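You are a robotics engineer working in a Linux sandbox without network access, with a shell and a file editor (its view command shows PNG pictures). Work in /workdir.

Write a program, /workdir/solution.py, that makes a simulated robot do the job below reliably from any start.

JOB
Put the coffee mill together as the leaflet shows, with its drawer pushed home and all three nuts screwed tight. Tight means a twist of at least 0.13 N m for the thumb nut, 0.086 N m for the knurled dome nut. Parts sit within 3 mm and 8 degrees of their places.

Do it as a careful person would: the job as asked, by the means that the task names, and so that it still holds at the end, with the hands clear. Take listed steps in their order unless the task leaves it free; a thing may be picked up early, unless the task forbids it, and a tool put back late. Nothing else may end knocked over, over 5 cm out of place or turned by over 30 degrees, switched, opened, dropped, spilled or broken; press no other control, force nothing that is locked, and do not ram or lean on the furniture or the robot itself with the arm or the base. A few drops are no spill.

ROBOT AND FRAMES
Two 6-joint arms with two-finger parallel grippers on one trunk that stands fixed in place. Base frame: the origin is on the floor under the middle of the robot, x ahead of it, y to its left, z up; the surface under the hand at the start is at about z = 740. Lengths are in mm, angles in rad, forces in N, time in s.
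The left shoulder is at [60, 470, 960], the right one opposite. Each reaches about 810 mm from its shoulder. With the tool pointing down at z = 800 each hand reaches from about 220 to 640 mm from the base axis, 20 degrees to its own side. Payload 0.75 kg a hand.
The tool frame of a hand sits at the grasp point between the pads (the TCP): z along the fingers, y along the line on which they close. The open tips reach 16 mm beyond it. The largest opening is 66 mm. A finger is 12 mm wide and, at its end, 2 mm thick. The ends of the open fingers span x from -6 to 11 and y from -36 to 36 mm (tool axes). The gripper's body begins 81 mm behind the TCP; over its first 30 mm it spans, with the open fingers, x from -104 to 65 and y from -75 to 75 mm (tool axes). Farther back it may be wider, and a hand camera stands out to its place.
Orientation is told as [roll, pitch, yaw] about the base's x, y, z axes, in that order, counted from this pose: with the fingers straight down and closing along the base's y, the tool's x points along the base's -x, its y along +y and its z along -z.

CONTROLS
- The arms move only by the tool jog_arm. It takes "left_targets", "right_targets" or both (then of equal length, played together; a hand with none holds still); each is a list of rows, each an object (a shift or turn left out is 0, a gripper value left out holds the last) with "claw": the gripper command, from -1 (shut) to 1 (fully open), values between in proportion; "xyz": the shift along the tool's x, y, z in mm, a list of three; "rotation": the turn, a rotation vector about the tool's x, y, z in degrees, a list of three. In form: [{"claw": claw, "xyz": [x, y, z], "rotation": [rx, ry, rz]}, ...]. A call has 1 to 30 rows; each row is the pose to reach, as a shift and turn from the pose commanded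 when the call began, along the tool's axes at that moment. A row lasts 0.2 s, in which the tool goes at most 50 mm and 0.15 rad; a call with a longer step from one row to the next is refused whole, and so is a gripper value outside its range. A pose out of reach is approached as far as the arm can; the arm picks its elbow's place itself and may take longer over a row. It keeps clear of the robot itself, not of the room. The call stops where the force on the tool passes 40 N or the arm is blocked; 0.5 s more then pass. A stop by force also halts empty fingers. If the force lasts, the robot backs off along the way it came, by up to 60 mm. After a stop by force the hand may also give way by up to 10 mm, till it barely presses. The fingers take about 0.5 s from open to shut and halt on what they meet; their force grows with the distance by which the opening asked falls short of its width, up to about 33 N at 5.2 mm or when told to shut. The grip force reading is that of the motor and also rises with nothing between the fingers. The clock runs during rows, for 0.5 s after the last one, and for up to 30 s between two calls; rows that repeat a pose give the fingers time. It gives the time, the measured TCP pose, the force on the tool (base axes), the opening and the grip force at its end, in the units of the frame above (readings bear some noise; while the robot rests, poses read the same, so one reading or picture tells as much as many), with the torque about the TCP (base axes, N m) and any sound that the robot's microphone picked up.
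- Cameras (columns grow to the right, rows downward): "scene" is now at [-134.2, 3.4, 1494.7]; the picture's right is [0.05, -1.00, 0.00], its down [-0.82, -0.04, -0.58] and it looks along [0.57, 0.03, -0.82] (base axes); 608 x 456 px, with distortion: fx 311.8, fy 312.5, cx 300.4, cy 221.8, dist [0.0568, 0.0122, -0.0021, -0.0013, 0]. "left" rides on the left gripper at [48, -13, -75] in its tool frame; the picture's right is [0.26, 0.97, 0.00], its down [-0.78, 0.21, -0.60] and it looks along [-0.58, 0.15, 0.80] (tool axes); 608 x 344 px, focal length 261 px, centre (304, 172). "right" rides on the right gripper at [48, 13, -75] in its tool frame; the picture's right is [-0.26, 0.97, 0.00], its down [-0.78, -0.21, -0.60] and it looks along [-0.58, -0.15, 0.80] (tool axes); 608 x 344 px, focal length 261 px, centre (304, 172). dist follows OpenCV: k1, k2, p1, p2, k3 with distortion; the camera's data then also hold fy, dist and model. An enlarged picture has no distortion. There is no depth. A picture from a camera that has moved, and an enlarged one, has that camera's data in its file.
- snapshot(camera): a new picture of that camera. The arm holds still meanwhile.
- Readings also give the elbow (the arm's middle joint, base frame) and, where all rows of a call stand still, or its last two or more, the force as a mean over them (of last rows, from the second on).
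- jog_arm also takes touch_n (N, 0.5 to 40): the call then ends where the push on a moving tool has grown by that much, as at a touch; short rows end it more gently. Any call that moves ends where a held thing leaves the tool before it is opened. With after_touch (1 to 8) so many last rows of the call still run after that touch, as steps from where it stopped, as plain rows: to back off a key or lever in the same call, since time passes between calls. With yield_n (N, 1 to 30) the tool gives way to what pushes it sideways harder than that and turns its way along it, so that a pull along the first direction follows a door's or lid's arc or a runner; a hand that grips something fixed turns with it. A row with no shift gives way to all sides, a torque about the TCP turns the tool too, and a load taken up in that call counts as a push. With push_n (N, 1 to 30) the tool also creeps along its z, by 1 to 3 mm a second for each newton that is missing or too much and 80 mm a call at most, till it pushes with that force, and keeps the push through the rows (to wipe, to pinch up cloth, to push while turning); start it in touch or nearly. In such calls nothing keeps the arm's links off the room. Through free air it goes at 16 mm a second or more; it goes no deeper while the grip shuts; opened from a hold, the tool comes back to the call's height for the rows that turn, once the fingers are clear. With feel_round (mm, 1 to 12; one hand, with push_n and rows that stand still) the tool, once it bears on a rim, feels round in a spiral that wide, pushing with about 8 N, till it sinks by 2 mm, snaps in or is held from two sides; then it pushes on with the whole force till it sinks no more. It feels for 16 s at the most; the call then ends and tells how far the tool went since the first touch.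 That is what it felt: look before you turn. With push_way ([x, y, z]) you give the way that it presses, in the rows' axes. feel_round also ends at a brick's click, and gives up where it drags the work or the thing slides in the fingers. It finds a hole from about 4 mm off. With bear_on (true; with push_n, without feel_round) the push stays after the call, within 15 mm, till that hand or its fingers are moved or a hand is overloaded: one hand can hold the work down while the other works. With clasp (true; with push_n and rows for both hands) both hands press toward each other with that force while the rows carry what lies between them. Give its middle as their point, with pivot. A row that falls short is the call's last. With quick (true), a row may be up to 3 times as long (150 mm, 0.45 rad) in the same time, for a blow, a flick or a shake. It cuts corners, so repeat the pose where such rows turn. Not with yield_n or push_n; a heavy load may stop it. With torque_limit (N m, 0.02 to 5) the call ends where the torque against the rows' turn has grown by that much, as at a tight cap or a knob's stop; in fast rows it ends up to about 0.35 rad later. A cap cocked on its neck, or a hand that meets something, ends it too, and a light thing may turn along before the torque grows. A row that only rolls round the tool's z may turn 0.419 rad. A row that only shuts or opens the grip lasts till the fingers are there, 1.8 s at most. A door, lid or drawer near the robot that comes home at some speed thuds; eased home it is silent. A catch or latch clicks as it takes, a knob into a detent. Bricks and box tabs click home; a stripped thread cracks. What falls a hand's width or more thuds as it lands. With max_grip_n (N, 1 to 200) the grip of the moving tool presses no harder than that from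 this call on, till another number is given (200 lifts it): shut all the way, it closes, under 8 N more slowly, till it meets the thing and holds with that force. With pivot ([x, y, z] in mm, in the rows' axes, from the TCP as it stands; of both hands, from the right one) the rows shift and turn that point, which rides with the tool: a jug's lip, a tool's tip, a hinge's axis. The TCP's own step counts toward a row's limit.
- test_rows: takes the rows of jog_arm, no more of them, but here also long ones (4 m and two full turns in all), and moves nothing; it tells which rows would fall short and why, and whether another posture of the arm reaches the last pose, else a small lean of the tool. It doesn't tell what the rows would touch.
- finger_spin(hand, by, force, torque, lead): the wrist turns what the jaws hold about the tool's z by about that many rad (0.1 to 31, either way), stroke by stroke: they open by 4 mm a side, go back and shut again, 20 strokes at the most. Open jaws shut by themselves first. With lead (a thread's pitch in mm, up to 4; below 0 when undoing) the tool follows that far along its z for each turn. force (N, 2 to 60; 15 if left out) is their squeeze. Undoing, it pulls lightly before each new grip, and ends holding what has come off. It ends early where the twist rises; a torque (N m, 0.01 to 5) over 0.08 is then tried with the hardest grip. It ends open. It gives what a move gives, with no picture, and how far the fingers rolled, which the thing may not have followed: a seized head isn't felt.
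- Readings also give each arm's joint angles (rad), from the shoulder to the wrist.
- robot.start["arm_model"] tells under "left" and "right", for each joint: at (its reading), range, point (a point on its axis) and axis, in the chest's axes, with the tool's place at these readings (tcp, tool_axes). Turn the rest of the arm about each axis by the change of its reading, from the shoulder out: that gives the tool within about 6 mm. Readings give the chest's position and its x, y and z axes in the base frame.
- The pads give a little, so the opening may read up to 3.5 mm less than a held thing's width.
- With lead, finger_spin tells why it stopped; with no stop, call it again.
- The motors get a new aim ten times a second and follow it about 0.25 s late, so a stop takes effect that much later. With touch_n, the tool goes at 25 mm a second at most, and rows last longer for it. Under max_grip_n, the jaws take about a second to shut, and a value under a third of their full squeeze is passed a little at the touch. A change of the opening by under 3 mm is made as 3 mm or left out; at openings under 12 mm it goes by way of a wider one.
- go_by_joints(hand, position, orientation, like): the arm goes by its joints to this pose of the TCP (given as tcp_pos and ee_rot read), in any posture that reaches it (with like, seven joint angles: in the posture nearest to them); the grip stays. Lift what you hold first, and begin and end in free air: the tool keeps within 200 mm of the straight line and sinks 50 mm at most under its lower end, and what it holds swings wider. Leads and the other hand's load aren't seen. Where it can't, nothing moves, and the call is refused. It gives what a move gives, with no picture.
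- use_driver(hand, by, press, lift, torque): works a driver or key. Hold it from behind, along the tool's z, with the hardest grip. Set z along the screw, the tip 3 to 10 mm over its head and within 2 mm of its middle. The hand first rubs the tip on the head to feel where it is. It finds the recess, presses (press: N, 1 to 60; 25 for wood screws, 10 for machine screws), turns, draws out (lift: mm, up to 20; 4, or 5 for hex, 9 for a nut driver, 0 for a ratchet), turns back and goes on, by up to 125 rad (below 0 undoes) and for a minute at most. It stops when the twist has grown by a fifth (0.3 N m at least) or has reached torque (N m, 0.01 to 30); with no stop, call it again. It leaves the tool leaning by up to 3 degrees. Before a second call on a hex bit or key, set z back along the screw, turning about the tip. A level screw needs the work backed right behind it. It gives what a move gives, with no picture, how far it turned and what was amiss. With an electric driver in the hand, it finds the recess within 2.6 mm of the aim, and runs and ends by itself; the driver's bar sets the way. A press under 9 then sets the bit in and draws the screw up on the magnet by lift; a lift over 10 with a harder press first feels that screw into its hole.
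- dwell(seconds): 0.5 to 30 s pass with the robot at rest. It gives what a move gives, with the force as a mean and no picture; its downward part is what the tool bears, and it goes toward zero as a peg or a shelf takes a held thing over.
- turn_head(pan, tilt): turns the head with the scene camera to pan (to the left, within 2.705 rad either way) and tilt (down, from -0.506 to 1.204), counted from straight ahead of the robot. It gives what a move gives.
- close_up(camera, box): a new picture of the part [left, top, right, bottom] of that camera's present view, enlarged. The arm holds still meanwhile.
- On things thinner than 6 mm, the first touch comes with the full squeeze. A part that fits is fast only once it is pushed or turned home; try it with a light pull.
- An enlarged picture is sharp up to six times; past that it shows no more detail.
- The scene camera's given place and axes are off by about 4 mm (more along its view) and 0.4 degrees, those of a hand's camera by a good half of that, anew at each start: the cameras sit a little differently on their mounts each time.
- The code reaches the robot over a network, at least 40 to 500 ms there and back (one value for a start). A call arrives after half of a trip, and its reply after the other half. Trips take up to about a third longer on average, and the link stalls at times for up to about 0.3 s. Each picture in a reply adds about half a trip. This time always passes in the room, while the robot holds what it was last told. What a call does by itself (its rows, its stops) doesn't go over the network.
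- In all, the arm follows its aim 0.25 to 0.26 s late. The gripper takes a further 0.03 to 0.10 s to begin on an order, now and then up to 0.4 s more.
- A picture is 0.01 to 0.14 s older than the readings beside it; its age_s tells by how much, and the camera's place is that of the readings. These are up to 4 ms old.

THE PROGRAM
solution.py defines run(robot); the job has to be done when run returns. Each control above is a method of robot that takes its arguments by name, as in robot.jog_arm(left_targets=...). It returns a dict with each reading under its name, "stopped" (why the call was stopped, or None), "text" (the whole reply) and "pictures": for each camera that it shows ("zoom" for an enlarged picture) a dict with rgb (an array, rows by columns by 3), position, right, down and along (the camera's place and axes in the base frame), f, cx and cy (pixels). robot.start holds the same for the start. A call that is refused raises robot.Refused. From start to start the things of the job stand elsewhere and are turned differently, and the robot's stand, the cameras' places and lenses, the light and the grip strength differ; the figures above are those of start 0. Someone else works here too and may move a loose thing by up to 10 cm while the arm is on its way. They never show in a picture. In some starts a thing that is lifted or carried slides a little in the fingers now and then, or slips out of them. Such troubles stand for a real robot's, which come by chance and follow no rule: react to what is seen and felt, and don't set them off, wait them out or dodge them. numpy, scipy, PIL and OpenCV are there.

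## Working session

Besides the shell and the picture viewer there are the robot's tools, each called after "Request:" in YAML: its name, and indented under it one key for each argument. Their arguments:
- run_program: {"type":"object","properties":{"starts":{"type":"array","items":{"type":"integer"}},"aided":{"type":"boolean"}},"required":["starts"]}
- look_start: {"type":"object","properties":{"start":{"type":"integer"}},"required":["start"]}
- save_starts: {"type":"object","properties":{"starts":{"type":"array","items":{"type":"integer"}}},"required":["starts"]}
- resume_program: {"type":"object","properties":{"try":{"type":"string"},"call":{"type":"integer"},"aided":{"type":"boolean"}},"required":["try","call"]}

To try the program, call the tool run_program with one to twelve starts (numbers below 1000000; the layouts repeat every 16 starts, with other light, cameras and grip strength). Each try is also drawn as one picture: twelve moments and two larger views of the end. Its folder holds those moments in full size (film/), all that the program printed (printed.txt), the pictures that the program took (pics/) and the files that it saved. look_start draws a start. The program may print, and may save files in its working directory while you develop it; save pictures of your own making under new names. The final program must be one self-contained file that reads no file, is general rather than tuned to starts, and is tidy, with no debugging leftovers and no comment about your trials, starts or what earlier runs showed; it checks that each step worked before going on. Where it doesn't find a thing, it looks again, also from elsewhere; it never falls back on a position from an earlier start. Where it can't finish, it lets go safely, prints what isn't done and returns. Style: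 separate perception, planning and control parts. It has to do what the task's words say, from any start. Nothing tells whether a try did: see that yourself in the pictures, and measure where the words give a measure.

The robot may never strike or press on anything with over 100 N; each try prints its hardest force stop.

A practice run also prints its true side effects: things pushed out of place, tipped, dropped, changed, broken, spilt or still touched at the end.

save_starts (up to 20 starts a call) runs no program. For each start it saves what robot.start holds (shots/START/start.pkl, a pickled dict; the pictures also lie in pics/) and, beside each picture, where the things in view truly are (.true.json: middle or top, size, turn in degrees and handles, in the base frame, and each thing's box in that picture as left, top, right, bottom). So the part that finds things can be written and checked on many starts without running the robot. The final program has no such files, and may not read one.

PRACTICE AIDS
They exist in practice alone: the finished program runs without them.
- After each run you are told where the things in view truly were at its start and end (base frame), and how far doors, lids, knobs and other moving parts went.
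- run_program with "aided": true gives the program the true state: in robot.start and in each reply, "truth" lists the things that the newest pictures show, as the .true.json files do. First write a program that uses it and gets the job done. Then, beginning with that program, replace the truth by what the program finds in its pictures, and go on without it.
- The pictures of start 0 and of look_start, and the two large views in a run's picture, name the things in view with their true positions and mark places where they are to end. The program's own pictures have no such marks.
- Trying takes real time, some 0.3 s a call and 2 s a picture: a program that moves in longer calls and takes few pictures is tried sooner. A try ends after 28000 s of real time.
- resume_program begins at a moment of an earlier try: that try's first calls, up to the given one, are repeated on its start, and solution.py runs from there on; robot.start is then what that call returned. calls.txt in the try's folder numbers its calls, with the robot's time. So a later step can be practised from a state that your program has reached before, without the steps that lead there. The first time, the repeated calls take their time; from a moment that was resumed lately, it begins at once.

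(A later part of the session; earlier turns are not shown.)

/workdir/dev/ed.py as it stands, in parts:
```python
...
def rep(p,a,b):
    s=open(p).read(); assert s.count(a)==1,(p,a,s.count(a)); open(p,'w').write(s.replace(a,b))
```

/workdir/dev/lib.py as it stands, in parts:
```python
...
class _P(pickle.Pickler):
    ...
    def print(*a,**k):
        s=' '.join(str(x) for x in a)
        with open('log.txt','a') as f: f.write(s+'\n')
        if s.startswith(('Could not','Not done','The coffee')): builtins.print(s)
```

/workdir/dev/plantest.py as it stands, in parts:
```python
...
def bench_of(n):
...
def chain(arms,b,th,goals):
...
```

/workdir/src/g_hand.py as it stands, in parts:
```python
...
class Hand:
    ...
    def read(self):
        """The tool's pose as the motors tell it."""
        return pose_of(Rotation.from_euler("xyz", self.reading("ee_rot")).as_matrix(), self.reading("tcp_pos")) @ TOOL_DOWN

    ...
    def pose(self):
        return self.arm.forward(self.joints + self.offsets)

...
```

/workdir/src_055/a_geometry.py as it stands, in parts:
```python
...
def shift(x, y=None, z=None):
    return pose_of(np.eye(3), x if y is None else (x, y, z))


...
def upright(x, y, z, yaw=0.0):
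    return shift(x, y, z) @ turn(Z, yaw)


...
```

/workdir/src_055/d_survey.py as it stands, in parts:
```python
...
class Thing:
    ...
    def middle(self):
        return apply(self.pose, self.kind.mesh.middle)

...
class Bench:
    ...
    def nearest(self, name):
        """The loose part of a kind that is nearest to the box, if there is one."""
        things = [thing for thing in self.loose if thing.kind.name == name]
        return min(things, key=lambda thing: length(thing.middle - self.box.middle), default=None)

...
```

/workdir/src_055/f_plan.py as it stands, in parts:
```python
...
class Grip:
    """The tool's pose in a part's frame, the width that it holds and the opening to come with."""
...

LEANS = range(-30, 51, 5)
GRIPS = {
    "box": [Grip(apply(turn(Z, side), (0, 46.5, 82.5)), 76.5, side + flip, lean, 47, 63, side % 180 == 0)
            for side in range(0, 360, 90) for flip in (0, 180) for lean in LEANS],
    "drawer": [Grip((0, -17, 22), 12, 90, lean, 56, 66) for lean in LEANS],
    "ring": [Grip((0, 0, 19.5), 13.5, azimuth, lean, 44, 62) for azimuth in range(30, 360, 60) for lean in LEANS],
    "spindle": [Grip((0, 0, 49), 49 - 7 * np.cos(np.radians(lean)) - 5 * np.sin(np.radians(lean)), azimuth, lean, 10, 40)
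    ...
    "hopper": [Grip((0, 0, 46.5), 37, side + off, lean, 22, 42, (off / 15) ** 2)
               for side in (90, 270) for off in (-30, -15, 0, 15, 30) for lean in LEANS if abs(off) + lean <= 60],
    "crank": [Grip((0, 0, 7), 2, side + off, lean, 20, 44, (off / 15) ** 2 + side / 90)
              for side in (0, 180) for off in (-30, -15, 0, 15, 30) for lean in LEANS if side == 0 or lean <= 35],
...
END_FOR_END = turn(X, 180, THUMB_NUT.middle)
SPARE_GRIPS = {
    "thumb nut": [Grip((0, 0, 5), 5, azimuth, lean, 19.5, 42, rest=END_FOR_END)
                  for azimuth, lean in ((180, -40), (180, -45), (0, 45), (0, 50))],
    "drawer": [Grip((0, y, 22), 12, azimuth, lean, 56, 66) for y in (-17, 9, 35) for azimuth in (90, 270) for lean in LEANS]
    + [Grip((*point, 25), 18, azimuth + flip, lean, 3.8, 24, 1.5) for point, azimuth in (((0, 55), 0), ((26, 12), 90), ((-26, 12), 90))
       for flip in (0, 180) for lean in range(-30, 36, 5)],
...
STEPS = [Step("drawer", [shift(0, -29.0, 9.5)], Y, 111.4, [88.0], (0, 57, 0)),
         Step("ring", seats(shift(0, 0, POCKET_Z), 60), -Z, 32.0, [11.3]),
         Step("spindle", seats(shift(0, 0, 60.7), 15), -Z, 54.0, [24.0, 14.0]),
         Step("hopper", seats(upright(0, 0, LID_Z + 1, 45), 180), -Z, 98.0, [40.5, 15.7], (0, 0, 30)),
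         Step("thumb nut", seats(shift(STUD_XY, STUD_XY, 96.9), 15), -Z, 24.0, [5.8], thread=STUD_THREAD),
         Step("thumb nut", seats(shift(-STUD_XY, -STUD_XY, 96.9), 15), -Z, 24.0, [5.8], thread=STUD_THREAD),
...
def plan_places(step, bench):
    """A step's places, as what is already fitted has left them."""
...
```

Request:
run_program:
  starts: [91,97,98,99,100,101,102,103,104,105,106,107]
  aided: true

```text
start 91: the program ran to its end; ended at 555 s after 390 calls; force stops 0; side effects: none; picture: runs/056_start91/film.png
truly, at the start (base frame, mm): coffee mill box middle [566.0, 5.0, 791.0], turned 82.0 degrees; mill drawer middle [432.0, 261.0, 769.0], turned -48.0 degrees; ring burr middle [567.0, 301.0, 760.0], turned -86.0 degrees; burr spindle middle [626.0, 151.0, 804.0], turned -91.0 degrees; mill hopper middle [605.0, -205.0, 776.0], turned -90.0 degrees; mill crank middle [408.0, -300.0, 765.0], turned 55.0 degrees; thumb nut middle [534.0, -148.0, 758.0], turned 108.0 degrees; thumb nut middle [600.0, -331.0, 748.0], turned 16.0 degrees; knurled dome nut middle [546.0, -337.0, 750.0], turned 88.0 degrees; burr board middle [557.0, 198.0, 752.0], turned -91.0 degrees
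truly, at the end (base frame, mm): coffee mill box middle [291.0, -75.0, 791.0], turned 180.0 degrees; mill drawer middle [290.0, -45.0, 769.0], turned 180.0 degrees; ring burr middle [291.0, -74.0, 827.0], turned 120.0 degrees; burr spindle middle [291.0, -73.0, 855.0], turned -118.0 degrees; mill hopper middle [290.0, -73.0, 853.0], turned -135.0 degrees; mill crank middle [268.0, -36.0, 898.0], turned 122.0 degrees; thumb nut middle [238.0, -126.0, 845.0], turned 97.0 degrees; thumb nut middle [343.0, -23.0, 845.0], turned -6.0 degrees; knurled dome nut middle [290.0, -72.0, 913.0], turned 88.0 degrees; burr board middle [557.0, 197.0, 752.0], turned -91.0 degrees; hopper board middle [545.0, -205.0, 745.0], turned -90.0 degrees
Could not put on the first thumb nut: the thumb nut is not where it was.
Could not put on the first thumb nut: the thumb nut has slipped out of the fingers.
The coffee mill is laid together

start 97: the program ran to its end; ended at 494 s after 335 calls; force stops 0; side effects: none; picture: runs/056_start97/film.png
truly, at the start (base frame, mm): coffee mill box middle [585.0, 14.0, 791.0], turned 80.0 degrees; mill drawer middle [500.0, 296.0, 769.0], turned 143.0 degrees; ring burr middle [492.0, 176.0, 762.0], turned -5.0 degrees; burr spindle middle [667.0, 184.0, 804.0], turned -90.0 degrees; mill hopper middle [655.0, -205.0, 776.0], turned -90.0 degrees; mill crank middle [423.0, -264.0, 758.0], turned 24.0 degrees; thumb nut middle [553.0, -165.0, 758.0], turned -104.0 degrees; thumb nut middle [494.0, -156.0, 758.0], turned 69.0 degrees; knurled dome nut middle [576.0, -355.0, 750.0], turned -166.0 degrees; hopper board middle [595.0, -205.0, 745.0], turned -90.0 degrees
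truly, at the end (base frame, mm): coffee mill box middle [293.0, -76.0, 791.0], turned 176.0 degrees; mill drawer middle [295.0, -47.0, 769.0], turned 176.0 degrees; ring burr middle [294.0, -76.0, 827.0], turned -4.0 degrees; burr spindle middle [292.0, -75.0, 855.0], turned -139.0 degrees; mill hopper middle [292.0, -76.0, 853.0], turned -139.0 degrees; mill crank middle [283.0, -33.0, 900.0], turned 101.0 degrees; thumb nut middle [348.0, -27.0, 845.0], turned -63.0 degrees; thumb nut middle [238.0, -124.0, 845.0], turned 96.0 degrees; knurled dome nut middle [291.0, -75.0, 913.0], turned 85.0 degrees; burr board middle [596.0, 229.0, 752.0], turned -90.0 degrees; hopper board middle [595.0, -205.0, 745.0], turned -90.0 degrees
The coffee mill is laid together

start 98: the program ran to its end; ended at 624 s after 436 calls; force stops 0; side effects: none; picture: runs/056_start98/film.png
truly, at the start (base frame, mm): coffee mill box middle [460.0, 105.0, 791.0], turned 0.0 degrees; mill drawer middle [437.0, 384.0, 769.0], turned 115.0 degrees; ring burr middle [507.0, 274.0, 762.0], turned 12.0 degrees; burr spindle middle [614.0, 284.0, 804.0], turned -94.0 degrees; mill hopper middle [605.0, -105.0, 776.0], turned -90.0 degrees; mill crank middle [383.0, -143.0, 758.0], turned 39.0 degrees; thumb nut middle [468.0, -72.0, 758.0], turned 45.0 degrees; thumb nut middle [520.0, -105.0, 758.0], turned 90.0 degrees; knurled dome nut middle [436.0, -226.0, 750.0], turned 101.0 degrees; hopper board middle [545.0, -105.0, 745.0], turned -90.0 degrees
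truly, at the end (base frame, mm): coffee mill box middle [303.0, -28.0, 791.0], turned -180.0 degrees; mill drawer middle [303.0, 1.0, 769.0], turned -180.0 degrees; ring burr middle [303.0, -29.0, 827.0], turned -59.0 degrees; burr spindle middle [302.0, -27.0, 855.0], turned -150.0 degrees; mill hopper middle [302.0, -27.0, 853.0], turned -135.0 degrees; mill crank middle [264.0, -5.0, 899.0], turned 150.0 degrees; thumb nut middle [251.0, -80.0, 845.0], turned -140.0 degrees; thumb nut middle [354.0, 24.0, 845.0], turned 142.0 degrees; knurled dome nut middle [301.0, -26.0, 913.0], turned -150.0 degrees; hopper board middle [545.0, -105.0, 745.0], turned -90.0 degrees; burr board middle [547.0, 334.0, 752.0], turned -94.0 degrees
Could not put on the hopper: the box is not where it was.
Could not put on the hopper: the box is not where it was.
Could not put on the second thumb nut: the thumb nut is not where it was.
The coffee mill is laid together

start 99: the program ran to its end; ended at 604 s after 333 calls; force stops 0; side effects: none; picture: runs/056_start99/film.png
truly, at the start (base frame, mm): coffee mill box middle [525.0, 71.0, 791.0], turned -107.0 degrees; mill drawer middle [575.0, 379.0, 768.0], turned -166.0 degrees; ring burr middle [483.0, 277.0, 762.0], turned 82.0 degrees; burr spindle middle [627.0, 228.0, 804.0], turned -91.0 degrees; mill hopper middle [605.0, -155.0, 776.0], turned -90.0 degrees; mill crank middle [451.0, -287.0, 764.0], turned 133.0 degrees; thumb nut middle [567.0, -283.0, 748.0], turned -24.0 degrees; thumb nut middle [492.0, -134.0, 758.0], turned 150.0 degrees; knurled dome nut middle [473.0, -180.0, 760.0], turned 147.0 degrees; hopper board middle [545.0, -155.0, 745.0], turned -90.0 degrees; burr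 board middle [558.0, 274.0, 752.0], turned -91.0 degrees
truly, at the end (base frame, mm): coffee mill box middle [304.0, -76.0, 791.0], turned -179.0 degrees; mill drawer middle [303.0, -47.0, 769.0], turned -179.0 degrees; ring burr middle [305.0, -76.0, 827.0], turned -58.0 degrees; burr spindle middle [304.0, -75.0, 855.0], turned -119.0 degrees; mill hopper middle [304.0, -75.0, 853.0], turned -134.0 degrees; mill crank middle [282.0, -37.0, 899.0], turned 122.0 degrees; thumb nut middle [355.0, -23.0, 845.0], turned -52.0 degrees; thumb nut middle [253.0, -129.0, 845.0], turned 163.0 degrees; knurled dome nut middle [304.0, -73.0, 913.0], turned -21.0 degrees; hopper board middle [545.0, -155.0, 745.0], turned -90.0 degrees; burr board middle [556.0, 274.0, 752.0], turned -91.0 degrees
The coffee mill is laid together

start 100: the program ran to its end; ended at 500 s after 362 calls; force stops 0; side effects: none; picture: runs/056_start100/film.png
truly, at the start (base frame, mm): coffee mill box middle [525.0, 17.0, 791.0], turned -79.0 degrees; mill drawer middle [474.0, 335.0, 767.0], turned -109.0 degrees; ring burr middle [447.0, 147.0, 762.0], turned 16.0 degrees; burr spindle middle [620.0, 181.0, 804.0], turned -89.0 degrees; mill hopper middle [621.0, -198.0, 776.0], turned -89.0 degrees; mill crank middle [433.0, -246.0, 768.0], turned -46.0 degrees; thumb nut middle [442.0, -136.0, 758.0], turned -4.0 degrees; thumb nut middle [533.0, -209.0, 758.0], turned -153.0 degrees; knurled dome nut middle [445.0, -335.0, 750.0], turned -177.0 degrees; hopper board middle [561.0, -199.0, 745.0], turned -89.0 degrees; burr board middle [549.0, 224.0, 752.0], turned -89.0 degrees
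truly, at the end (base frame, mm): coffee mill box middle [299.0, -80.0, 791.0], turned -178.0 degrees; mill drawer middle [297.0, -51.0, 769.0], turned -178.0 degrees; ring burr middle [298.0, -80.0, 827.0], turned -118.0 degrees; burr spindle middle [298.0, -80.0, 855.0], turned -122.0 degrees; mill hopper middle [298.0, -80.0, 853.0], turned -133.0 degrees; mill crank middle [277.0, -41.0, 899.0], turned 118.0 degrees; thumb nut middle [249.0, -134.0, 845.0], turned 147.0 degrees; thumb nut middle [349.0, -27.0, 845.0], turned -123.0 degrees; knurled dome nut middle [297.0, -78.0, 913.0], turned -142.0 degrees; burr board middle [549.0, 225.0, 752.0], turned -89.0 degrees; hopper board middle [561.0, -199.0, 745.0], turned -89.0 degrees
Could not put in the drawer: the drawer is not where it was.
The coffee mill is laid together

start 101: the program ran to its end; ended at 440 s after 327 calls; force stops 0; side effects: none; picture: runs/056_start101/film.png
truly, at the start (base frame, mm): coffee mill box middle [487.0, 61.0, 791.0], turned -94.0 degrees; mill drawer middle [477.0, 384.0, 767.0], turned -156.0 degrees; ring burr middle [460.0, 189.0, 762.0], turned 163.0 degrees; burr spindle middle [615.0, 230.0, 804.0], turned -90.0 degrees; mill hopper middle [622.0, -267.0, 775.0], turned 92.0 degrees; mill crank middle [501.0, -297.0, 758.0], turned 144.0 degrees; thumb nut middle [443.0, -150.0, 758.0], turned 40.0 degrees; thumb nut middle [522.0, -66.0, 758.0], turned -99.0 degrees; knurled dome nut middle [369.0, -194.0, 750.0], turned -111.0 degrees; burr board middle [545.0, 275.0, 752.0], turned -90.0 degrees; hopper board middle [545.0, -155.0, 745.0], turned -90.0 degrees
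truly, at the end (base frame, mm): coffee mill box middle [317.0, -59.0, 791.0], turned -179.0 degrees; mill drawer middle [317.0, -30.0, 769.0], turned -179.0 degrees; ring burr middle [318.0, -59.0, 827.0], turned 61.0 degrees; burr spindle middle [316.0, -58.0, 855.0], turned -104.0 degrees; mill hopper middle [316.0, -58.0, 853.0], turned -134.0 degrees; mill crank middle [285.0, -28.0, 899.0], turned 136.0 degrees; thumb nut middle [266.0, -111.0, 845.0], turned 175.0 degrees; thumb nut middle [368.0, -6.0, 845.0], turned 10.0 degrees; knurled dome nut middle [315.0, -57.0, 913.0], turned 130.0 degrees; hopper board middle [545.0, -155.0, 745.0], turned -90.0 degrees; burr board middle [545.0, 275.0, 752.0], turned -90.0 degrees
The coffee mill is laid together

start 102: the program ran to its end; ended at 432 s after 303 calls; force stops 0; side effects: none; picture: runs/056_start102/film.png
truly, at the start (base frame, mm): coffee mill box middle [520.0, 8.0, 791.0], turned -92.0 degrees; mill drawer middle [459.0, 285.0, 769.0], turned -27.0 degrees; ring burr middle [562.0, 181.0, 762.0], turned 32.0 degrees; burr spindle middle [626.0, 194.0, 804.0], turned -86.0 degrees; mill hopper middle [613.0, -192.0, 776.0], turned 100.0 degrees; mill crank middle [472.0, -266.0, 768.0], turned 86.0 degrees; thumb nut middle [521.0, -129.0, 758.0], turned 50.0 degrees; thumb nut middle [476.0, -138.0, 758.0], turned -129.0 degrees; knurled dome nut middle [401.0, -288.0, 750.0], turned 174.0 degrees; burr board middle [554.0, 235.0, 752.0], turned -86.0 degrees; hopper board middle [545.0, -205.0, 745.0], turned -90.0 degrees
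truly, at the end (base frame, mm): coffee mill box middle [302.0, -79.0, 791.0], turned -179.0 degrees; mill drawer middle [302.0, -50.0, 769.0], turned -179.0 degrees; ring burr middle [302.0, -80.0, 827.0], turned -59.0 degrees; burr spindle middle [302.0, -79.0, 855.0], turned -120.0 degrees; mill hopper middle [302.0, -79.0, 853.0], turned 46.0 degrees; mill crank middle [280.0, -41.0, 899.0], turned 120.0 degrees; thumb nut middle [353.0, -26.0, 845.0], turned 82.0 degrees; thumb nut middle [251.0, -132.0, 845.0], turned 115.0 degrees; knurled dome nut middle [301.0, -78.0, 913.0], turned -80.0 degrees; burr board middle [553.0, 235.0, 752.0], turned -86.0 degrees; hopper board middle [545.0, -205.0, 745.0], turned -90.0 degrees
The coffee mill is laid together

start 103: the program ran to its end; ended at 531 s after 333 calls; force stops 0; side effects: none; picture: runs/056_start103/film.png
truly, at the start (base frame, mm): coffee mill box middle [496.0, 7.0, 791.0], turned 20.0 degrees; mill drawer middle [445.0, 291.0, 769.0], turned -58.0 degrees; ring burr middle [616.0, 273.0, 762.0], turned -27.0 degrees; burr spindle middle [626.0, 179.0, 804.0], turned -88.0 degrees; mill hopper middle [630.0, -248.0, 776.0], turned -92.0 degrees; mill crank middle [480.0, -226.0, 768.0], turned 20.0 degrees; thumb nut middle [536.0, -116.0, 758.0], turned 176.0 degrees; thumb nut middle [471.0, -120.0, 758.0], turned -70.0 degrees; knurled dome nut middle [459.0, -308.0, 760.0], turned 31.0 degrees; hopper board middle [545.0, -205.0, 745.0], turned -90.0 degrees; burr board middle [555.0, 221.0, 752.0], turned -88.0 degrees
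truly, at the end (base frame, mm): coffee mill box middle [298.0, -77.0, 791.0], turned 176.0 degrees; mill drawer middle [299.0, -48.0, 769.0], turned 176.0 degrees; ring burr middle [298.0, -76.0, 827.0], turned -124.0 degrees; burr spindle middle [298.0, -76.0, 855.0], turned -124.0 degrees; mill hopper middle [298.0, -76.0, 853.0], turned -139.0 degrees; mill crank middle [279.0, -36.0, 899.0], turned 116.0 degrees; thumb nut middle [353.0, -28.0, 845.0], turned -148.0 degrees; thumb nut middle [242.0, -125.0, 845.0], turned 90.0 degrees; knurled dome nut middle [297.0, -74.0, 913.0], turned 132.0 degrees; burr board middle [553.0, 222.0, 752.0], turned -88.0 degrees; hopper board middle [545.0, -205.0, 745.0], turned -90.0 degrees
The coffee mill is laid together

start 104: the program ran to its end; ended at 412 s after 310 calls; force stops 0; side effects: none; picture: runs/056_start104/film.png
truly, at the start (base frame, mm): coffee mill box middle [459.0, 16.0, 791.0], turned -114.0 degrees; mill drawer middle [536.0, 329.0, 769.0], turned -148.0 degrees; ring burr middle [570.0, 181.0, 762.0], turned -36.0 degrees; burr spindle middle [636.0, 201.0, 804.0], turned -84.0 degrees; mill hopper middle [644.0, -262.0, 776.0], turned 2.0 degrees; mill crank middle [408.0, -277.0, 765.0], turned 59.0 degrees; thumb nut middle [475.0, -126.0, 758.0], turned -129.0 degrees; thumb nut middle [521.0, -141.0, 758.0], turned -173.0 degrees; knurled dome nut middle [496.0, -332.0, 750.0], turned 156.0 degrees; burr board middle [562.0, 238.0, 752.0], turned -84.0 degrees; hopper board middle [545.0, -205.0, 745.0], turned -90.0 degrees
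truly, at the end (base frame, mm): coffee mill box middle [313.0, -75.0, 791.0], turned -177.0 degrees; mill drawer middle [311.0, -46.0, 769.0], turned -177.0 degrees; ring burr middle [313.0, -75.0, 827.0], turned -117.0 degrees; burr spindle middle [312.0, -74.0, 855.0], turned -90.0 degrees; mill hopper middle [312.0, -74.0, 853.0], turned 48.0 degrees; mill crank middle [274.0, -52.0, 899.0], turned 150.0 degrees; thumb nut middle [264.0, -130.0, 845.0], turned -47.0 degrees; thumb nut middle [362.0, -20.0, 845.0], turned -140.0 degrees; knurled dome nut middle [310.0, -73.0, 913.0], turned 96.0 degrees; burr board middle [562.0, 238.0, 752.0], turned -84.0 degrees; hopper board middle [545.0, -205.0, 745.0], turned -90.0 degrees
The coffee mill is laid together

start 105: the program ran to its end; ended at 511 s after 359 calls; force stops 0; side effects: none; picture: runs/056_start105/film.png
truly, at the start (base frame, mm): coffee mill box middle [525.0, -40.0, 791.0], turned 17.0 degrees; mill drawer middle [457.0, 220.0, 769.0], turned 3.0 degrees; ring burr middle [574.0, 216.0, 762.0], turned -49.0 degrees; burr spindle middle [625.0, 133.0, 804.0], turned -86.0 degrees; mill hopper middle [605.0, -255.0, 776.0], turned -90.0 degrees; mill crank middle [464.0, -284.0, 768.0], turned -36.0 degrees; thumb nut middle [536.0, -186.0, 758.0], turned -124.0 degrees; thumb nut middle [478.0, -168.0, 758.0], turned 136.0 degrees; knurled dome nut middle [379.0, -297.0, 750.0], turned -12.0 degrees; burr board middle [552.0, 172.0, 752.0], turned -86.0 degrees; hopper board middle [545.0, -255.0, 745.0], turned -90.0 degrees
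truly, at the end (base frame, mm): coffee mill box middle [305.0, -73.0, 791.0], turned 176.0 degrees; mill drawer middle [307.0, -44.0, 769.0], turned 176.0 degrees; ring burr middle [306.0, -73.0, 827.0], turned -64.0 degrees; burr spindle middle [305.0, -72.0, 855.0], turned -138.0 degrees; mill hopper middle [305.0, -72.0, 853.0], turned -139.0 degrees; mill crank middle [296.0, -29.0, 898.0], turned 102.0 degrees; thumb nut middle [360.0, -25.0, 845.0], turned -114.0 degrees; thumb nut middle [250.0, -122.0, 845.0], turned 11.0 degrees; knurled dome nut middle [304.0, -71.0, 913.0], turned 66.0 degrees; burr board middle [552.0, 172.0, 752.0], turned -86.0 degrees; hopper board middle [545.0, -255.0, 745.0], turned -90.0 degrees
The coffee mill is laid together

start 106: the program ran to its end; ended at 614 s after 349 calls; force stops 0; side effects: none; picture: runs/056_start106/film.png
truly, at the start (base frame, mm): coffee mill box middle [500.0, -48.0, 791.0], turned -84.0 degrees; mill drawer middle [572.0, 105.0, 769.0], turned -174.0 degrees; ring burr middle [431.0, 248.0, 759.0], turned -111.0 degrees; burr spindle middle [629.0, 126.0, 804.0], turned -88.0 degrees; mill hopper middle [635.0, -346.0, 776.0], turned 139.0 degrees; mill crank middle [440.0, -290.0, 768.0], turned 94.0 degrees; thumb nut middle [520.0, -195.0, 758.0], turned 90.0 degrees; thumb nut middle [520.0, -255.0, 758.0], turned 90.0 degrees; knurled dome nut middle [460.0, -373.0, 750.0], turned 100.0 degrees; hopper board middle [545.0, -255.0, 745.0], turned -90.0 degrees; burr board middle [558.0, 168.0, 752.0], turned -88.0 degrees
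truly, at the end (base frame, mm): coffee mill box middle [294.0, -69.0, 791.0], turned -176.0 degrees; mill drawer middle [292.0, -40.0, 769.0], turned -176.0 degrees; ring burr middle [295.0, -70.0, 827.0], turned -56.0 degrees; burr spindle middle [293.0, -69.0, 855.0], turned -144.0 degrees; mill hopper middle [293.0, -69.0, 853.0], turned 49.0 degrees; mill crank middle [253.0, -51.0, 898.0], turned 156.0 degrees; thumb nut middle [246.0, -125.0, 845.0], turned -26.0 degrees; thumb nut middle [342.0, -13.0, 845.0], turned 155.0 degrees; knurled dome nut middle [292.0, -68.0, 913.0], turned 164.0 degrees; burr board middle [557.0, 168.0, 752.0], turned -88.0 degrees; hopper board middle [545.0, -255.0, 745.0], turned -90.0 degrees
Could not put on the crank: the crank is not where it was.
The coffee mill is laid together

start 107: the program ran to its end; ended at 603 s after 363 calls; force stops 0; side effects: none; picture: runs/056_start107/film.png
truly, at the start (base frame, mm): coffee mill box middle [566.0, 5.0, 791.0], turned 82.0 degrees; mill drawer middle [432.0, 261.0, 769.0], turned -48.0 degrees; ring burr middle [567.0, 301.0, 760.0], turned -86.0 degrees; burr spindle middle [626.0, 151.0, 804.0], turned -91.0 degrees; mill hopper middle [605.0, -205.0, 776.0], turned -90.0 degrees; mill crank middle [408.0, -300.0, 765.0], turned 55.0 degrees; thumb nut middle [534.0, -148.0, 758.0], turned 108.0 degrees; thumb nut middle [600.0, -331.0, 748.0], turned 16.0 degrees; knurled dome nut middle [546.0, -337.0, 750.0], turned 88.0 degrees; hopper board middle [545.0, -205.0, 745.0], turned -90.0 degrees; burr board middle [557.0, 198.0, 752.0], turned -91.0 degrees
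truly, at the end (base frame, mm): coffee mill box middle [290.0, -75.0, 791.0], turned -179.0 degrees; mill drawer middle [289.0, -46.0, 769.0], turned -179.0 degrees; ring burr middle [290.0, -75.0, 827.0], turned 121.0 degrees; burr spindle middle [290.0, -75.0, 855.0], turned -117.0 degrees; mill hopper middle [290.0, -75.0, 853.0], turned -134.0 degrees; mill crank middle [266.0, -38.0, 899.0], turned 123.0 degrees; thumb nut middle [239.0, -127.0, 845.0], turned -72.0 degrees; thumb nut middle [341.0, -22.0, 845.0], turned -9.0 degrees; knurled dome nut middle [289.0, -74.0, 913.0], turned 95.0 degrees; burr board middle [556.0, 198.0, 752.0], turned -91.0 degrees; hopper board middle [545.0, -205.0, 745.0], turned -90.0 degrees
The coffee mill is laid together
```

```bash
cd /workdir; grep -B4 -A4 "BEARS" runs/056_start*/log.txt | cut -c1-170 | head -70; grep -h "  settle" runs/056_start*/log.txt | sed 's/.*\[\(.*\)\]$/\1/' | awk '{print $3}' | python3 -c "
import sys,numpy as np
v=np.array([float(x) for x in sys.stdin.read().split()]); print(len(v), np.percentile(v,[0,1,5,25,50,75,90,95,99,100]))"; grep "WIDER" runs/056_start*/log.txt | cut -c1-200; echo; grep -n -B12 -A3 "Could not put on the hopper" runs/056_start98/log.txt | cut -c1-260
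```

```text
526 [-6.5   -5.6   -3.075  1.7    2.4    3.     3.6    3.9    4.85  14.1  ]
runs/056_start106/log.txt:  WIDER [ 0.    0.14 -0.03  0.04 -0.05  0.17] 0.4059463151018628 395 0.4043751531909882 401

139-  settle [-0.3  1.5  0.5] [-12.8  -9.3   2.4]
140-  settle [-1.6  0.3  0.1] [-5.6 -4.6  2.4]
141-  settle [-1.9 -0.  -0.4] [-4.4 -3.9  3. ]
142-  settle [-1.1 -0.7 -0.4] [ 2.7 -0.4  1.2]
143-  settle [-0.4 -1.6 -0.1] [2.1 0.2 1.7]
144-  opening 21.6 [-1.45  0.09 -0.89 -0.35  0.21 -0.45] 22.2
145-  [57] hopper 0.65 n705 [ 0.   0.2 -0.1  0.2 -0.1  0.1]
146-  held [-2.07  0.61  0.31 -0.88 -0.26 -0.04] 21.6
147-  [58] hopper 0.63 n533 [ 0.1 -0.3 -0.  -0.   0.   0.1]
148-  [59] box 0.60 n112 [ 0.5 -2.3 -0.9 -0.  -0.4  0.4]
149-  [60] hopper 0.66 n503 [ 0.1  0.2 -3.4  0.2 -0.2  2.1]
150-  [61] box 0.00 n8 [-2.6 -1.6  0.1 -0.4  0.6 -1.9]
151:Could not put on the hopper: the box is not where it was.
152-  TROUBLE call 177 box [302, -28, 791] y-180.0 t0; drawer [302, 1, 769] y-180.0 t0; burr [303, -29, 827] y-59.0 t0; spindle [302, -28, 855] y-150.0 t0; hopper [304, -29, 943] y48.0 t1; crank [383, -143, 758] y39.0 t0; thumb [468, -72, 758] y45.0 t0; thumb 
153-== SAVED trouble177 call 177
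154-  [62] box 0.61 n357 [-2.2  3.   2.5  0.1 -0.4  0.3]
155-  [63] hopper 0.64 n504 [ 0.  -0.   0.   0.   0.1  0.1]
156-  [64] box 0.60 n107 [ 2.9 -2.7 -0.5 -0.1 -0.1 -0.3]
157-  [65] hopper 0.66 n504 [ 0.   0.  -0.  -0.  -0.1  0. ]
158-  [66] box 0.00 n0 [-0.8 -1.2 -0.2  0.   0.   0. ]
159:Could not put on the hopper: the box is not where it was.
160-  TROUBLE call 189 box [302, -28, 791] y-180.0 t0; drawer [302, 1, 769] y-180.0 t0; burr [303, -29, 827] y-59.0 t0; spindle [302, -28, 855] y-150.0 t0; hopper [302, -27, 948] y46.0 t0; crank [383, -143, 758] y39.0 t0; thumb [468, -72, 758] y45.0 t0; thumb 
161-== SAVED trouble189 call 189
162-  [67] box 0.61 n359 [-1.6  2.1  2.3  0.1 -0.4  0.2]
```

```bash
cd /workdir && for s in 91 107; do echo == $s; awk '/PICK dome/{f=1} f{print; n++} n>16{exit}' runs/056_start$s/log.txt | cut -c1-150; done
```

```text
== 91
PICK dome nut right 5 1.1
  [119] dome nut 0.52 n146 [ 6.5  4.4  2.4  0.4 -0.5  0.2]
  [120] dome nut 0.52 n249 [ 0.  -0.3 -0.4  0.2 -0.3 -0.2]
  settle [2.1 0.  2.2] [-10.5  -3.8   2.9]
  settle [1.8 0.6 1.5] [-0.6 -0.4  2.6]
  settle [-0.1  0.8  2. ] [-7.1 -1.   1.9]
  settle [-1.8  0.4  0.6] [-9.6 -2.5  2.3]
  settle [-2.3  0.8 -1.8] [-6.8 -1.9  1.7]
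  settle [0.3 1.2 1.8] [4.  1.1 0.8]
  opening 20.4 [-0.51 -0.75 -0.22 -0.06  0.49  0.08] 32.0
  [121] dome nut 0.64 n190 [ 0.1 -0.5  1.   0.5  1.1  0. ]
  held [ 0.12  0.1  -1.49 -0.12 -0.77  0.05] 20.4
  [122] dome nut 0.65 n134 [-0.   0.  -0.2 -0.1  0.1  0. ]
  [123] dome nut 0.66 n76 [-0.   0.  -0.1  0.4  0.2 -0. ]
  [124] box 0.59 n294 [-1.  -3.9 -0.1 -0.4  0.2 -0.3]
  feed 13.4 [ 0.6 13.4] [0.8 0.8 2.9]
  [125] dome nut 0.69 n134 [ 0.  -0.1  0.3 -0.6 -0.2  0.1]
== 107
PICK dome nut right 10 1.1
  [109] dome nut 0.48 n157 [ 4.6  2.1 -3.6  0.1 -0.2  0. ]
  [110] dome nut 0.49 n259 [ 0.6  0.2  5.3  0.2 -0.2 -0.2]
  settle [0.9 1.5 7.3] [-11.   -2.9   2. ]
  settle [1.1 0.1 0.6] [1.2 0.3 2.5]
  settle [1.2 1.1 1.8] [-4.7 -1.4  2. ]
  settle [0.1 1.  1.7] [-8.3 -3.   0.7]
  settle [-2.6  0.5 -1.3] [-9.4 -4.3  2.5]
  settle [-1.8 -0.3 -0.9] [3.5 2.1 1.4]
  opening 19.5 [-1.76 -0.54 -2.33 -0.04  0.48 -0.22] 32.5
  [111] dome nut 0.66 n178 [-0.4  0.5  0.7  0.4  0.6  0. ]
  held [ 1.15  0.08 -3.11 -0.   -0.25 -0.33] 19.5
  [112] dome nut 0.72 n126 [-0.   0.  -0.2  0.1  0.2  0. ]
  [113] dome nut 0.71 n72 [0.  0.  0.1 0.2 0.2 0. ]
  [114] box 0.68 n287 [-0.6 -2.5 -0.2 -0.4 -0.   0.1]
  feed 13.4 [ 1.6 10.4] [-1.2 -3.8  0.5]
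  [115] dome nut 0.68 n125 [-0.  -0.  -0.1 -0.2 -0.1 -0. ]
```

```bash
cd /workdir && python3 - <<'EOF'
import glob,re
for f in sorted(glob.glob('runs/05[46]_start*/log.txt')):
    L=open(f).read().split('\n')
    idx=[i for i,l in enumerate(L) if l.startswith('PICK hopper')]
    if not idx: continue
    i=idx[-1]; out=[]
    for l in L[i:]:
        if l.startswith('DONE') or 'CHECK' in l: break
        m=re.match(r'\s+\[\d+\] box ([\d.]+) n(\d+) \[(.*)\]',l)
        if m:
            v=[float(x) for x in m.group(3).split()]
            out.append('%s/%s/%.1f'%(m.group(1),m.group(2),(v[0]**2+v[1]**2)**.5))
    print(f[5:17],L[i][12:],' '.join(out))
EOF
python3 mont.py /tmp/m98.png 2 1 runs/056_start98/fits/059.png runs/056_start98/fits/061.png runs/056_start98/fits/064.png runs/056_start98/fits/066.png; sed -n 1,60p src/b_shapes.py | grep -n -i -A12 "^HOPPER"
```

```text
054_start73/ right 20 2.2 0.67/88/2.8 0.56/89/1.0 0.59/63/0.6 0.62/91/0.2 0.60/138/0.1 0.64/258/0.3
054_start74/ right 20 2.3 0.63/102/5.6 0.65/64/2.5 0.57/63/0.6 0.63/91/0.4 0.65/140/0.5 0.67/252/0.2
054_start75/ right 25 2.6 0.66/78/0.9 0.64/65/0.9 0.66/61/0.3 0.65/84/0.5 0.69/130/0.5 0.69/253/0.2
054_start76/ right 15 3.8 0.56/151/4.3 0.58/126/0.4 0.54/71/0.8 0.53/98/1.2 0.55/155/0.3 0.63/243/1.1
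054_start77/ right 25 2.6 0.58/77/2.5 0.49/61/1.5 0.56/62/0.2 0.61/82/0.4 0.61/135/0.4 0.61/262/0.3
054_start78/ right 20 2.5 0.63/88/3.1 0.63/60/1.1 0.60/59/0.4 0.60/88/0.4 0.59/144/0.1 0.64/249/0.3
054_start79/ right 20 2.3 0.54/110/2.0 0.59/93/0.9 0.58/73/0.6 0.58/95/0.2 0.59/148/0.5 0.61/247/1.0
054_start80/ right 30 4.7 0.58/104/0.5 0.53/43/0.3 0.69/55/0.5 0.69/79/0.4 0.68/115/0.4 0.61/239/0.1
054_start81/ right 30 3.8 0.60/60/2.8 0.49/41/1.0 0.58/44/0.5 0.65/76/0.7 0.67/115/0.5 0.61/259/0.2
054_start82/ right 30 5.0 0.60/93/3.7 0.46/53/1.1 0.64/52/0.9 0.60/77/0.6 0.57/130/0.8 0.60/259/0.5
054_start83/ right 31 3.3 0.54/59/1.9 0.43/42/3.2 0.61/50/0.8 0.64/80/0.5 0.65/123/0.2 0.60/257/0.5
054_start84/ right 25 3.1 0.70/69/1.7 0.52/55/1.5 0.63/64/0.7 0.71/87/0.2 0.73/136/0.2 0.72/260/0.5
056_start100 right 25 3.2 0.65/66/2.3 0.65/57/0.6 0.64/63/0.6 0.66/83/0.3 0.66/139/0.3 0.65/271/0.4
056_start101 right 22 2.7 0.47/176/6.4 0.46/96/2.3 0.53/121/0.3 0.53/89/0.4 0.49/170/0.6 0.50/222/0.6
056_start102 right 25 2.9 0.59/67/2.9 0.61/62/3.1 0.62/69/1.3 0.61/91/0.1 0.66/133/0.2 0.65/257/0.2
056_start103 right 25 2.7 0.58/111/15.3 0.63/67/0.9 0.62/62/0.9 0.67/88/0.4 0.69/135/0.4 0.70/260/0.2
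056_start104 right 30 5.8 0.65/61/0.9 0.50/30/1.1 0.65/38/1.9 0.61/68/1.3 0.59/112/0.4 0.59/240/0.9
056_start105 right 19 2.2 0.66/106/1.4 0.60/99/0.9 0.55/75/0.3 0.65/97/0.9 0.63/154/0.5 0.66/252/0.3
056_start106 right 20 2.3 0.61/115/10.2 0.64/57/0.5 0.72/57/0.3 0.65/81/0.1 0.64/125/0.2 0.65/271/0.6
056_start107 right 20 2.4 0.66/98/3.9 0.66/65/2.2 0.62/65/0.3 0.70/91/0.3 0.67/141/0.4 0.69/244/0.4
056_start91/ right 20 2.5 0.71/99/1.7 0.63/66/2.8 0.60/69/0.8 0.64/90/0.9 0.64/150/0.4 0.67/255/0.7
056_start97/ right 30 3.9 0.74/50/1.4 0.53/51/1.2 0.57/46/0.8 0.66/77/0.1 0.66/131/0.4 0.64/256/0.5
056_start98/ right 5 1.7 0.57/140/4.5 0.55/95/0.4 0.62/77/0.3 0.56/111/0.3 0.56/198/0.2 0.56/261/0.4
056_start99/ right 25 3.3 0.55/44/6.8 0.46/49/1.6 0.59/45/0.2 0.64/78/0.2 0.58/125/0.1 0.59/262/0.4
```

View /tmp/m98.png

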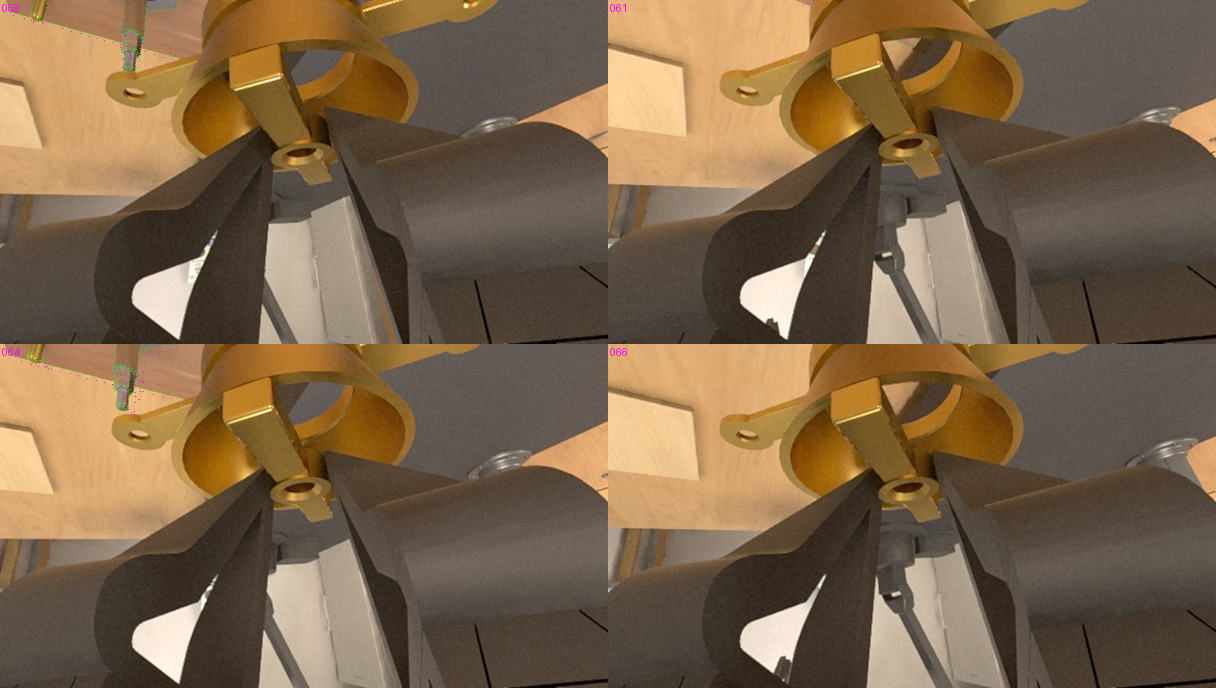

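```bash
cd /workdir && grep -h "^PICK\|^PUT" runs/056_start98/log.txt; echo; grep -h "^PICK" runs/0[345]*_start*/log.txt | awk '{k=$2; if ($3=="nut") {k=$2"nut"; l=$5} else l=$4; a[k]=a[k]" "l} END {for (k in a) print k, a[k]}' | python3 -c "
import sys,collections
for l in sys.stdin:
    w=l.split(); c=collections.Counter(5*round(int(x)/5) for x in w[1:]); print(w[0], sorted(c.items()))"; cat dev/plantest.py
```

```text
PICK drawer left 14 0.9
PICK ring left 16 5.3
PICK spindle left 20 1.4
PICK hopper right 36 5.2
PUT hopper [ 320. -290.  740.] -165 0 13.181362613369991
PICK hopper right 5 1.7
PICK thumb nut right 15 1.2
PICK thumb nut right 10 3.5
PICK thumb nut right 10 2.2
PICK crank right 6 3.6
PICK dome nut right 10 1.6

spindle [(0, 1), (10, 1), (20, 12), (25, 58), (30, 54), (35, 13), (45, 6), (50, 1)]
hopper [(-25, 3), (-20, 1), (5, 3), (15, 7), (20, 36), (25, 38), (30, 33), (35, 2)]
ring [(5, 3), (10, 3), (15, 14), (20, 10), (25, 66), (30, 2), (35, 3), (40, 5), (45, 3)]
domenut [(-10, 3), (-5, 6), (0, 4), (5, 43), (10, 37), (15, 3), (20, 2), (25, 1), (30, 1), (45, 2)]
crank [(-10, 1), (0, 66), (5, 35), (10, 37), (15, 4), (25, 1), (30, 2), (35, 1), (40, 8), (45, 1)]
thumbnut [(-15, 1), (-10, 1), (-5, 2), (0, 23), (5, 79), (10, 80), (15, 18), (20, 12), (25, 12), (30, 1), (45, 22), (50, 11)]
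drawer [(-20, 1), (10, 10), (15, 84), (20, 6), (25, 22), (30, 3), (40, 3)]
exec(open('/workdir/dev/lib.py').read())
LOG['on']=False
NAMES={'hopper':'mill hopper','ring':'ring burr','crank':'mill crank','drawer':'mill drawer','spindle':'burr spindle','thumb nut':'thumb nut','dome nut':'knurled dome nut','box':'coffee mill box'}
def bench_of(n):
    st=pickle.load(open('shots/%d/start.pkl'%n,'rb'))
    arms={k:Kinematics(st['arm_model'][k],np.array(st['chest position'])) for k in('left','right')}
    T=json.load(open(glob.glob('/workdir/shots/%d/pics/*scene.true.json'%n)[0])); T=T if isinstance(T,list) else T.get('things',T)
    b=Bench.__new__(Bench); b.box,b.fitted,b.loose,b.boards,b.cups=None,[],[],[],[]
    for t in T:
        for k,v in NAMES.items():
            if t['name']==v:
                th=Thing(KINDS[k],true_pose(t,KINDS[k].mesh))
                if k=='box': b.box=th
                else: b.loose.append(th)
                if k=='spindle': b.cups=[(CUP,th.pose)]
        if 'board' in t['name']:
            m=BOARDS['right' if 'hopper' in t['name'] else 'left']; b.boards.append((m,upright(*t['centre'][:2],TABLE_Z,wrap(t['yaw'],90))))
    if os.path.exists('pics/bench%d.pkl'%n):
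        L,B,C=pickle.load(open('pics/bench%d.pkl'%n,'rb')); b.loose=[Thing(KINDS[k],p) for k,p in L]; b.boards=list(zip(BOARDS.values(),B))
    return arms,b
def chain(arms,b,th,goals):
    name=th.kind.name; out=''
    for bearable in (14,20,30,60):
        room=b.room(th); c=plan_pick(arms,th,GRIPS[name],goals,room)
        if c[0]>bearable:
            rests,onward=plan_rests(arms,th.kind,goals,room)
            c=min(c,plan_pick(arms,th,GRIPS[name]+SPARE_GRIPS.get(name,[]),rests,room,onward),key=lambda o:o[0])
            if c[0]>40: out+='n'; c=min(c,plan_pick(arms,th,[g.narrowed() for g in GRIPS[name]+SPARE_GRIPS.get(name,[])],rests,room,onward),key=lambda o:o[0])
        if c[1] is None: return out+'NONE'
        out+='%s%d %.1f '%(c[1][0],tilt_of(th.pose@c[2].pose@TOOL_DOWN),c[0])
        held=inverse(c[2].pose); cost,_=plan_place(arms[c[1]],held,goals,room,c[2].width)
        if cost<bearable and c[2] in GRIPS[name]: return out
        rests,onward=plan_rests(arms,th.kind,goals,room); cost,k=plan_place(arms[c[1]],held,rests,room,c[2].width+14,onward)
        if cost==np.inf: return out+'NOREST'
        th.pose=rests[k]; out+='-> '
    return out+'LOOP'
if __name__=='__main__':
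  for n in map(int,sys.argv[1:]):
    arms,b=bench_of(n); t0=time.time()
    b.box.pose=plan_box_way(level(b.box.pose),Room(b.bodies(b.box)+b.boards))[-1]; out=['y%.0f'%b.box.pose[1,3]]
    for step in STEPS:
        th=b.nearest(step.name)
        goals=[b.box.pose@(step.short_of(p,46) if step.name=='drawer' else p) for p in plan_places(step,b)]
        out.append(step.name[:3]+' '+chain(arms,b,th,goals))
        b.loose.remove(th); b.fitted.append(Thing(th.kind,plan_places(step,b)[0]))
        if step.thread: out[-1]+=plan_strokes({k:arms[k] for k in step.thread.hands},b.box.pose,np.r_[step.places[0][:2,3],step.thread.seat],step.thread)[0][0].upper()
    print(n,'|'.join(out),'%.0fs'%(time.time()-t0))
```

```bash
cd /workdir && cat > /tmp/e.py <<'EOF'
exec(open('dev/ed.py').read())
rep('src/f_plan.py', '''               for side in (90, 270) for off in (-30, -15, 0, 15, 30) for lean in LEANS if abs(off) + lean <= 60],
''', '''               for side in (90, 270) for off in (-30, -15, 0, 15, 30) for lean in LEANS if lean <= 30],
''')
rep('src/f_plan.py', '''SPARE_GRIPS = {
''', '''SPARE_GRIPS = {
    "hopper": [Grip((0, 0, 46.5), 37, side + off, lean, 22, 42, (off / 15) ** 2)
               for side in (90, 270) for off in (-15, 0, 15) for lean in LEANS if 30 < lean <= 60 - abs(off)],
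''')
rep('src/f_plan.py', '''LEANS = range(-30, 51, 5)
''', '''# A part is fitted with one of its GRIPS. SPARE_GRIPS only serve to put it down where or how one of those can take it.
LEANS = range(-30, 51, 5)
''')
EOF
python3 /tmp/e.py; (python3 dev/plantest.py 0 1 2 3 4 5 6 7 > /tmp/p1.txt &  python3 dev/plantest.py 8 9 10 11 12 13 14 15 > /tmp/p2.txt; wait); cat /tmp/p1.txt /tmp/p2.txt | cut -c1-230
cat > /tmp/t.py <<'EOF'
__name__='x'
exec(open('/workdir/dev/plantest.py').read())
rng=np.random.default_rng(0)
for n in (0,2,1,3):
    for y in (-80,-28):
        for dx,dy in ((0,0),(60,50),(70,-70),(0,90)):
            arms,b=bench_of(n); b.box.pose=upright(303,y,TABLE_Z,180)
            for step in STEPS[:3]:
                th=b.nearest(step.name); b.loose.remove(th); b.fitted.append(Thing(th.kind,plan_places(step,b)[0]))
            th=b.nearest('hopper'); th.pose=shift(dx,dy,0)@th.pose
            print(n,y,np.round(th.middle[:2]),chain(arms,b,th,[b.box.pose@p for p in STEPS[3].places]))
EOF
python3 /tmp/t.py
```

```text
0 y-80|dra l16 1.7 |rin l36 6.7 |spi l25 1.8 |hop r30 4.4 |thu r24 2.9 R|thu r24 3.3 R|cra r4 2.8 |dom r0 0.5 R 6s
1 y-80|dra l15 0.5 |rin l25 6.4 |spi l30 3.5 |hop r29 3.4 |thu r4 0.7 R|thu r9 1.5 R|cra r5 1.8 |dom r0 0.6 R 8s
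2 y-25|dra l13 0.9 |rin l14 5.3 |spi l19 1.3 |hop r30 5.0 |thu r15 1.2 R|thu r9 3.4 L|cra r6 2.9 |dom r5 0.8 R 6s
3 y-80|dra l25 0.5 |rin l25 6.4 |spi l25 2.0 |hop r30 3.4 |thu r9 0.9 R|thu r5 1.4 R|cra r9 1.8 |dom r0 0.5 R 5s
4 y-80|dra l17 2.0 |rin l25 6.4 |spi l24 2.5 |hop r25 3.0 |thu r0 0.6 R|thu r4 1.1 R|cra r3 1.9 |dom r0 0.5 R 8s
5 y-65|dra l24 0.5 |rin l24 6.2 |spi l25 1.7 |hop r21 2.7 |thu r0 0.6 R|thu r24 3.2 R|cra r0 1.8 |dom r14 1.3 R 7s
6 y-80|dra l15 0.5 |rin l25 6.5 |spi l30 2.6 |hop r25 3.2 |thu r10 0.8 R|thu r9 2.0 R|cra r0 1.8 |dom r0 0.5 R 5s
7 y-80|dra l15 0.6 |rin l25 6.6 |spi l29 2.6 |hop r25 2.8 |thu r9 0.8 R|thu r19 2.6 R|cra r1 1.8 |dom r0 0.5 R 7s
8 y-80|dra l14 0.5 |rin l25 6.5 |spi l29 2.5 |hop r29 5.8 |thu r9 0.8 R|thu r9 1.4 R|cra r11 2.0 |dom r0 0.5 R 6s
9 y-80|dra l14 0.7 |rin l20 6.7 |spi l30 3.9 |hop r20 2.4 |thu r4 0.7 R|thu r10 1.4 R|cra r2 1.8 |dom r0 0.5 R 8s
10 y-80|dra l39 9.0 |rin l23 6.4 |spi l29 2.8 |hop r19 2.2 |thu r4 0.7 R|thu r4 0.9 R|cra r0 1.8 |dom r24 2.1 R 8s
11 y-80|dra l25 0.6 |rin l43 6.4 |spi l29 2.8 |hop r25 2.6 |thu r14 1.2 R|thu r4 1.9 R|cra r10 2.1 |dom r0 0.5 R 5s
12 y-80|dra l4 10.7 -> l14 0.5 |rin l29 7.1 |spi l34 5.3 |hop r14 3.7 |thu r0 0.6 R|thu r4 0.9 R|cra r0 1.8 |dom r4 0.6 R 8s
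13 y-80|dra l9 11.2 -> l14 0.5 |rin l24 6.4 |spi l24 2.2 |hop r24 2.6 |thu r4 0.7 R|thu r4 0.9 R|cra r4 1.8 |dom r0 0.5 R 10s
14 y-80|dra l9 1.4 |rin l24 6.5 |spi l24 2.3 |hop r24 2.6 |thu r4 0.7 R|thu r4 1.0 R|cra r4 13.0 -> r4 1.9 |dom r0 0.5 R 13s
15 y-80|dra l14 0.5 |rin l24 6.4 |spi l29 2.9 |hop r19 2.3 |thu r9 1.0 R|thu r4 1.0 R|cra r0 1.8 |dom r0 0.5 R 6s
0 -80 [ 612. -140.] r30 4.4 
0 -80 [672. -90.] r45 23.2 -> r4 1.6 
0 -80 [ 682. -210.] r30 6.1 
0 -80 [612. -50.] r30 12.5 
0 -28 [ 612. -140.] r30 4.6 
0 -28 [672. -90.] r45 23.4 -> r4 1.8 
0 -28 [ 682. -210.] r30 6.4 
0 -28 [612. -50.] r30 12.7 
2 -80 [ 605. -106.] r30 4.7 
2 -80 [665. -56.] nNONE
2 -80 [ 675. -176.] r30 7.3 
2 -80 [605. -16.] r45 20.9 -> r4 1.6 
2 -28 [ 605. -106.] r30 5.0 
2 -28 [665. -56.] nNONE
2 -28 [ 675. -176.] r30 7.5 
2 -28 [605. -16.] r45 21.1 -> r4 1.8 
1 -80 [ 647. -217.] r29 3.4 
1 -80 [ 707. -167.] r49 21.4 -> r9 1.8 
1 -80 [ 717. -287.] r29 6.4 
1 -80 [ 647. -127.] r29 7.2 
1 -28 [ 647. -217.] r29 3.6 
1 -28 [ 707. -167.] r49 21.6 -> r9 2.1 
1 -28 [ 717. -287.] r29 6.7 
1 -28 [ 647. -127.] r29 7.5 
3 -80 [ 604. -148.] r30 3.4 
3 -80 [664. -98.] r45 20.4 -> r4 1.6 
3 -80 [ 674. -218.] r30 4.3 
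3 -80 [604. -58.] r30 7.6 
3 -28 [ 604. -148.] r30 3.6 
3 -28 [664. -98.] r45 20.6 -> r4 1.8 
3 -28 [ 674. -218.] r30 4.5 
3 -28 [604. -58.] r30 8.0 
```

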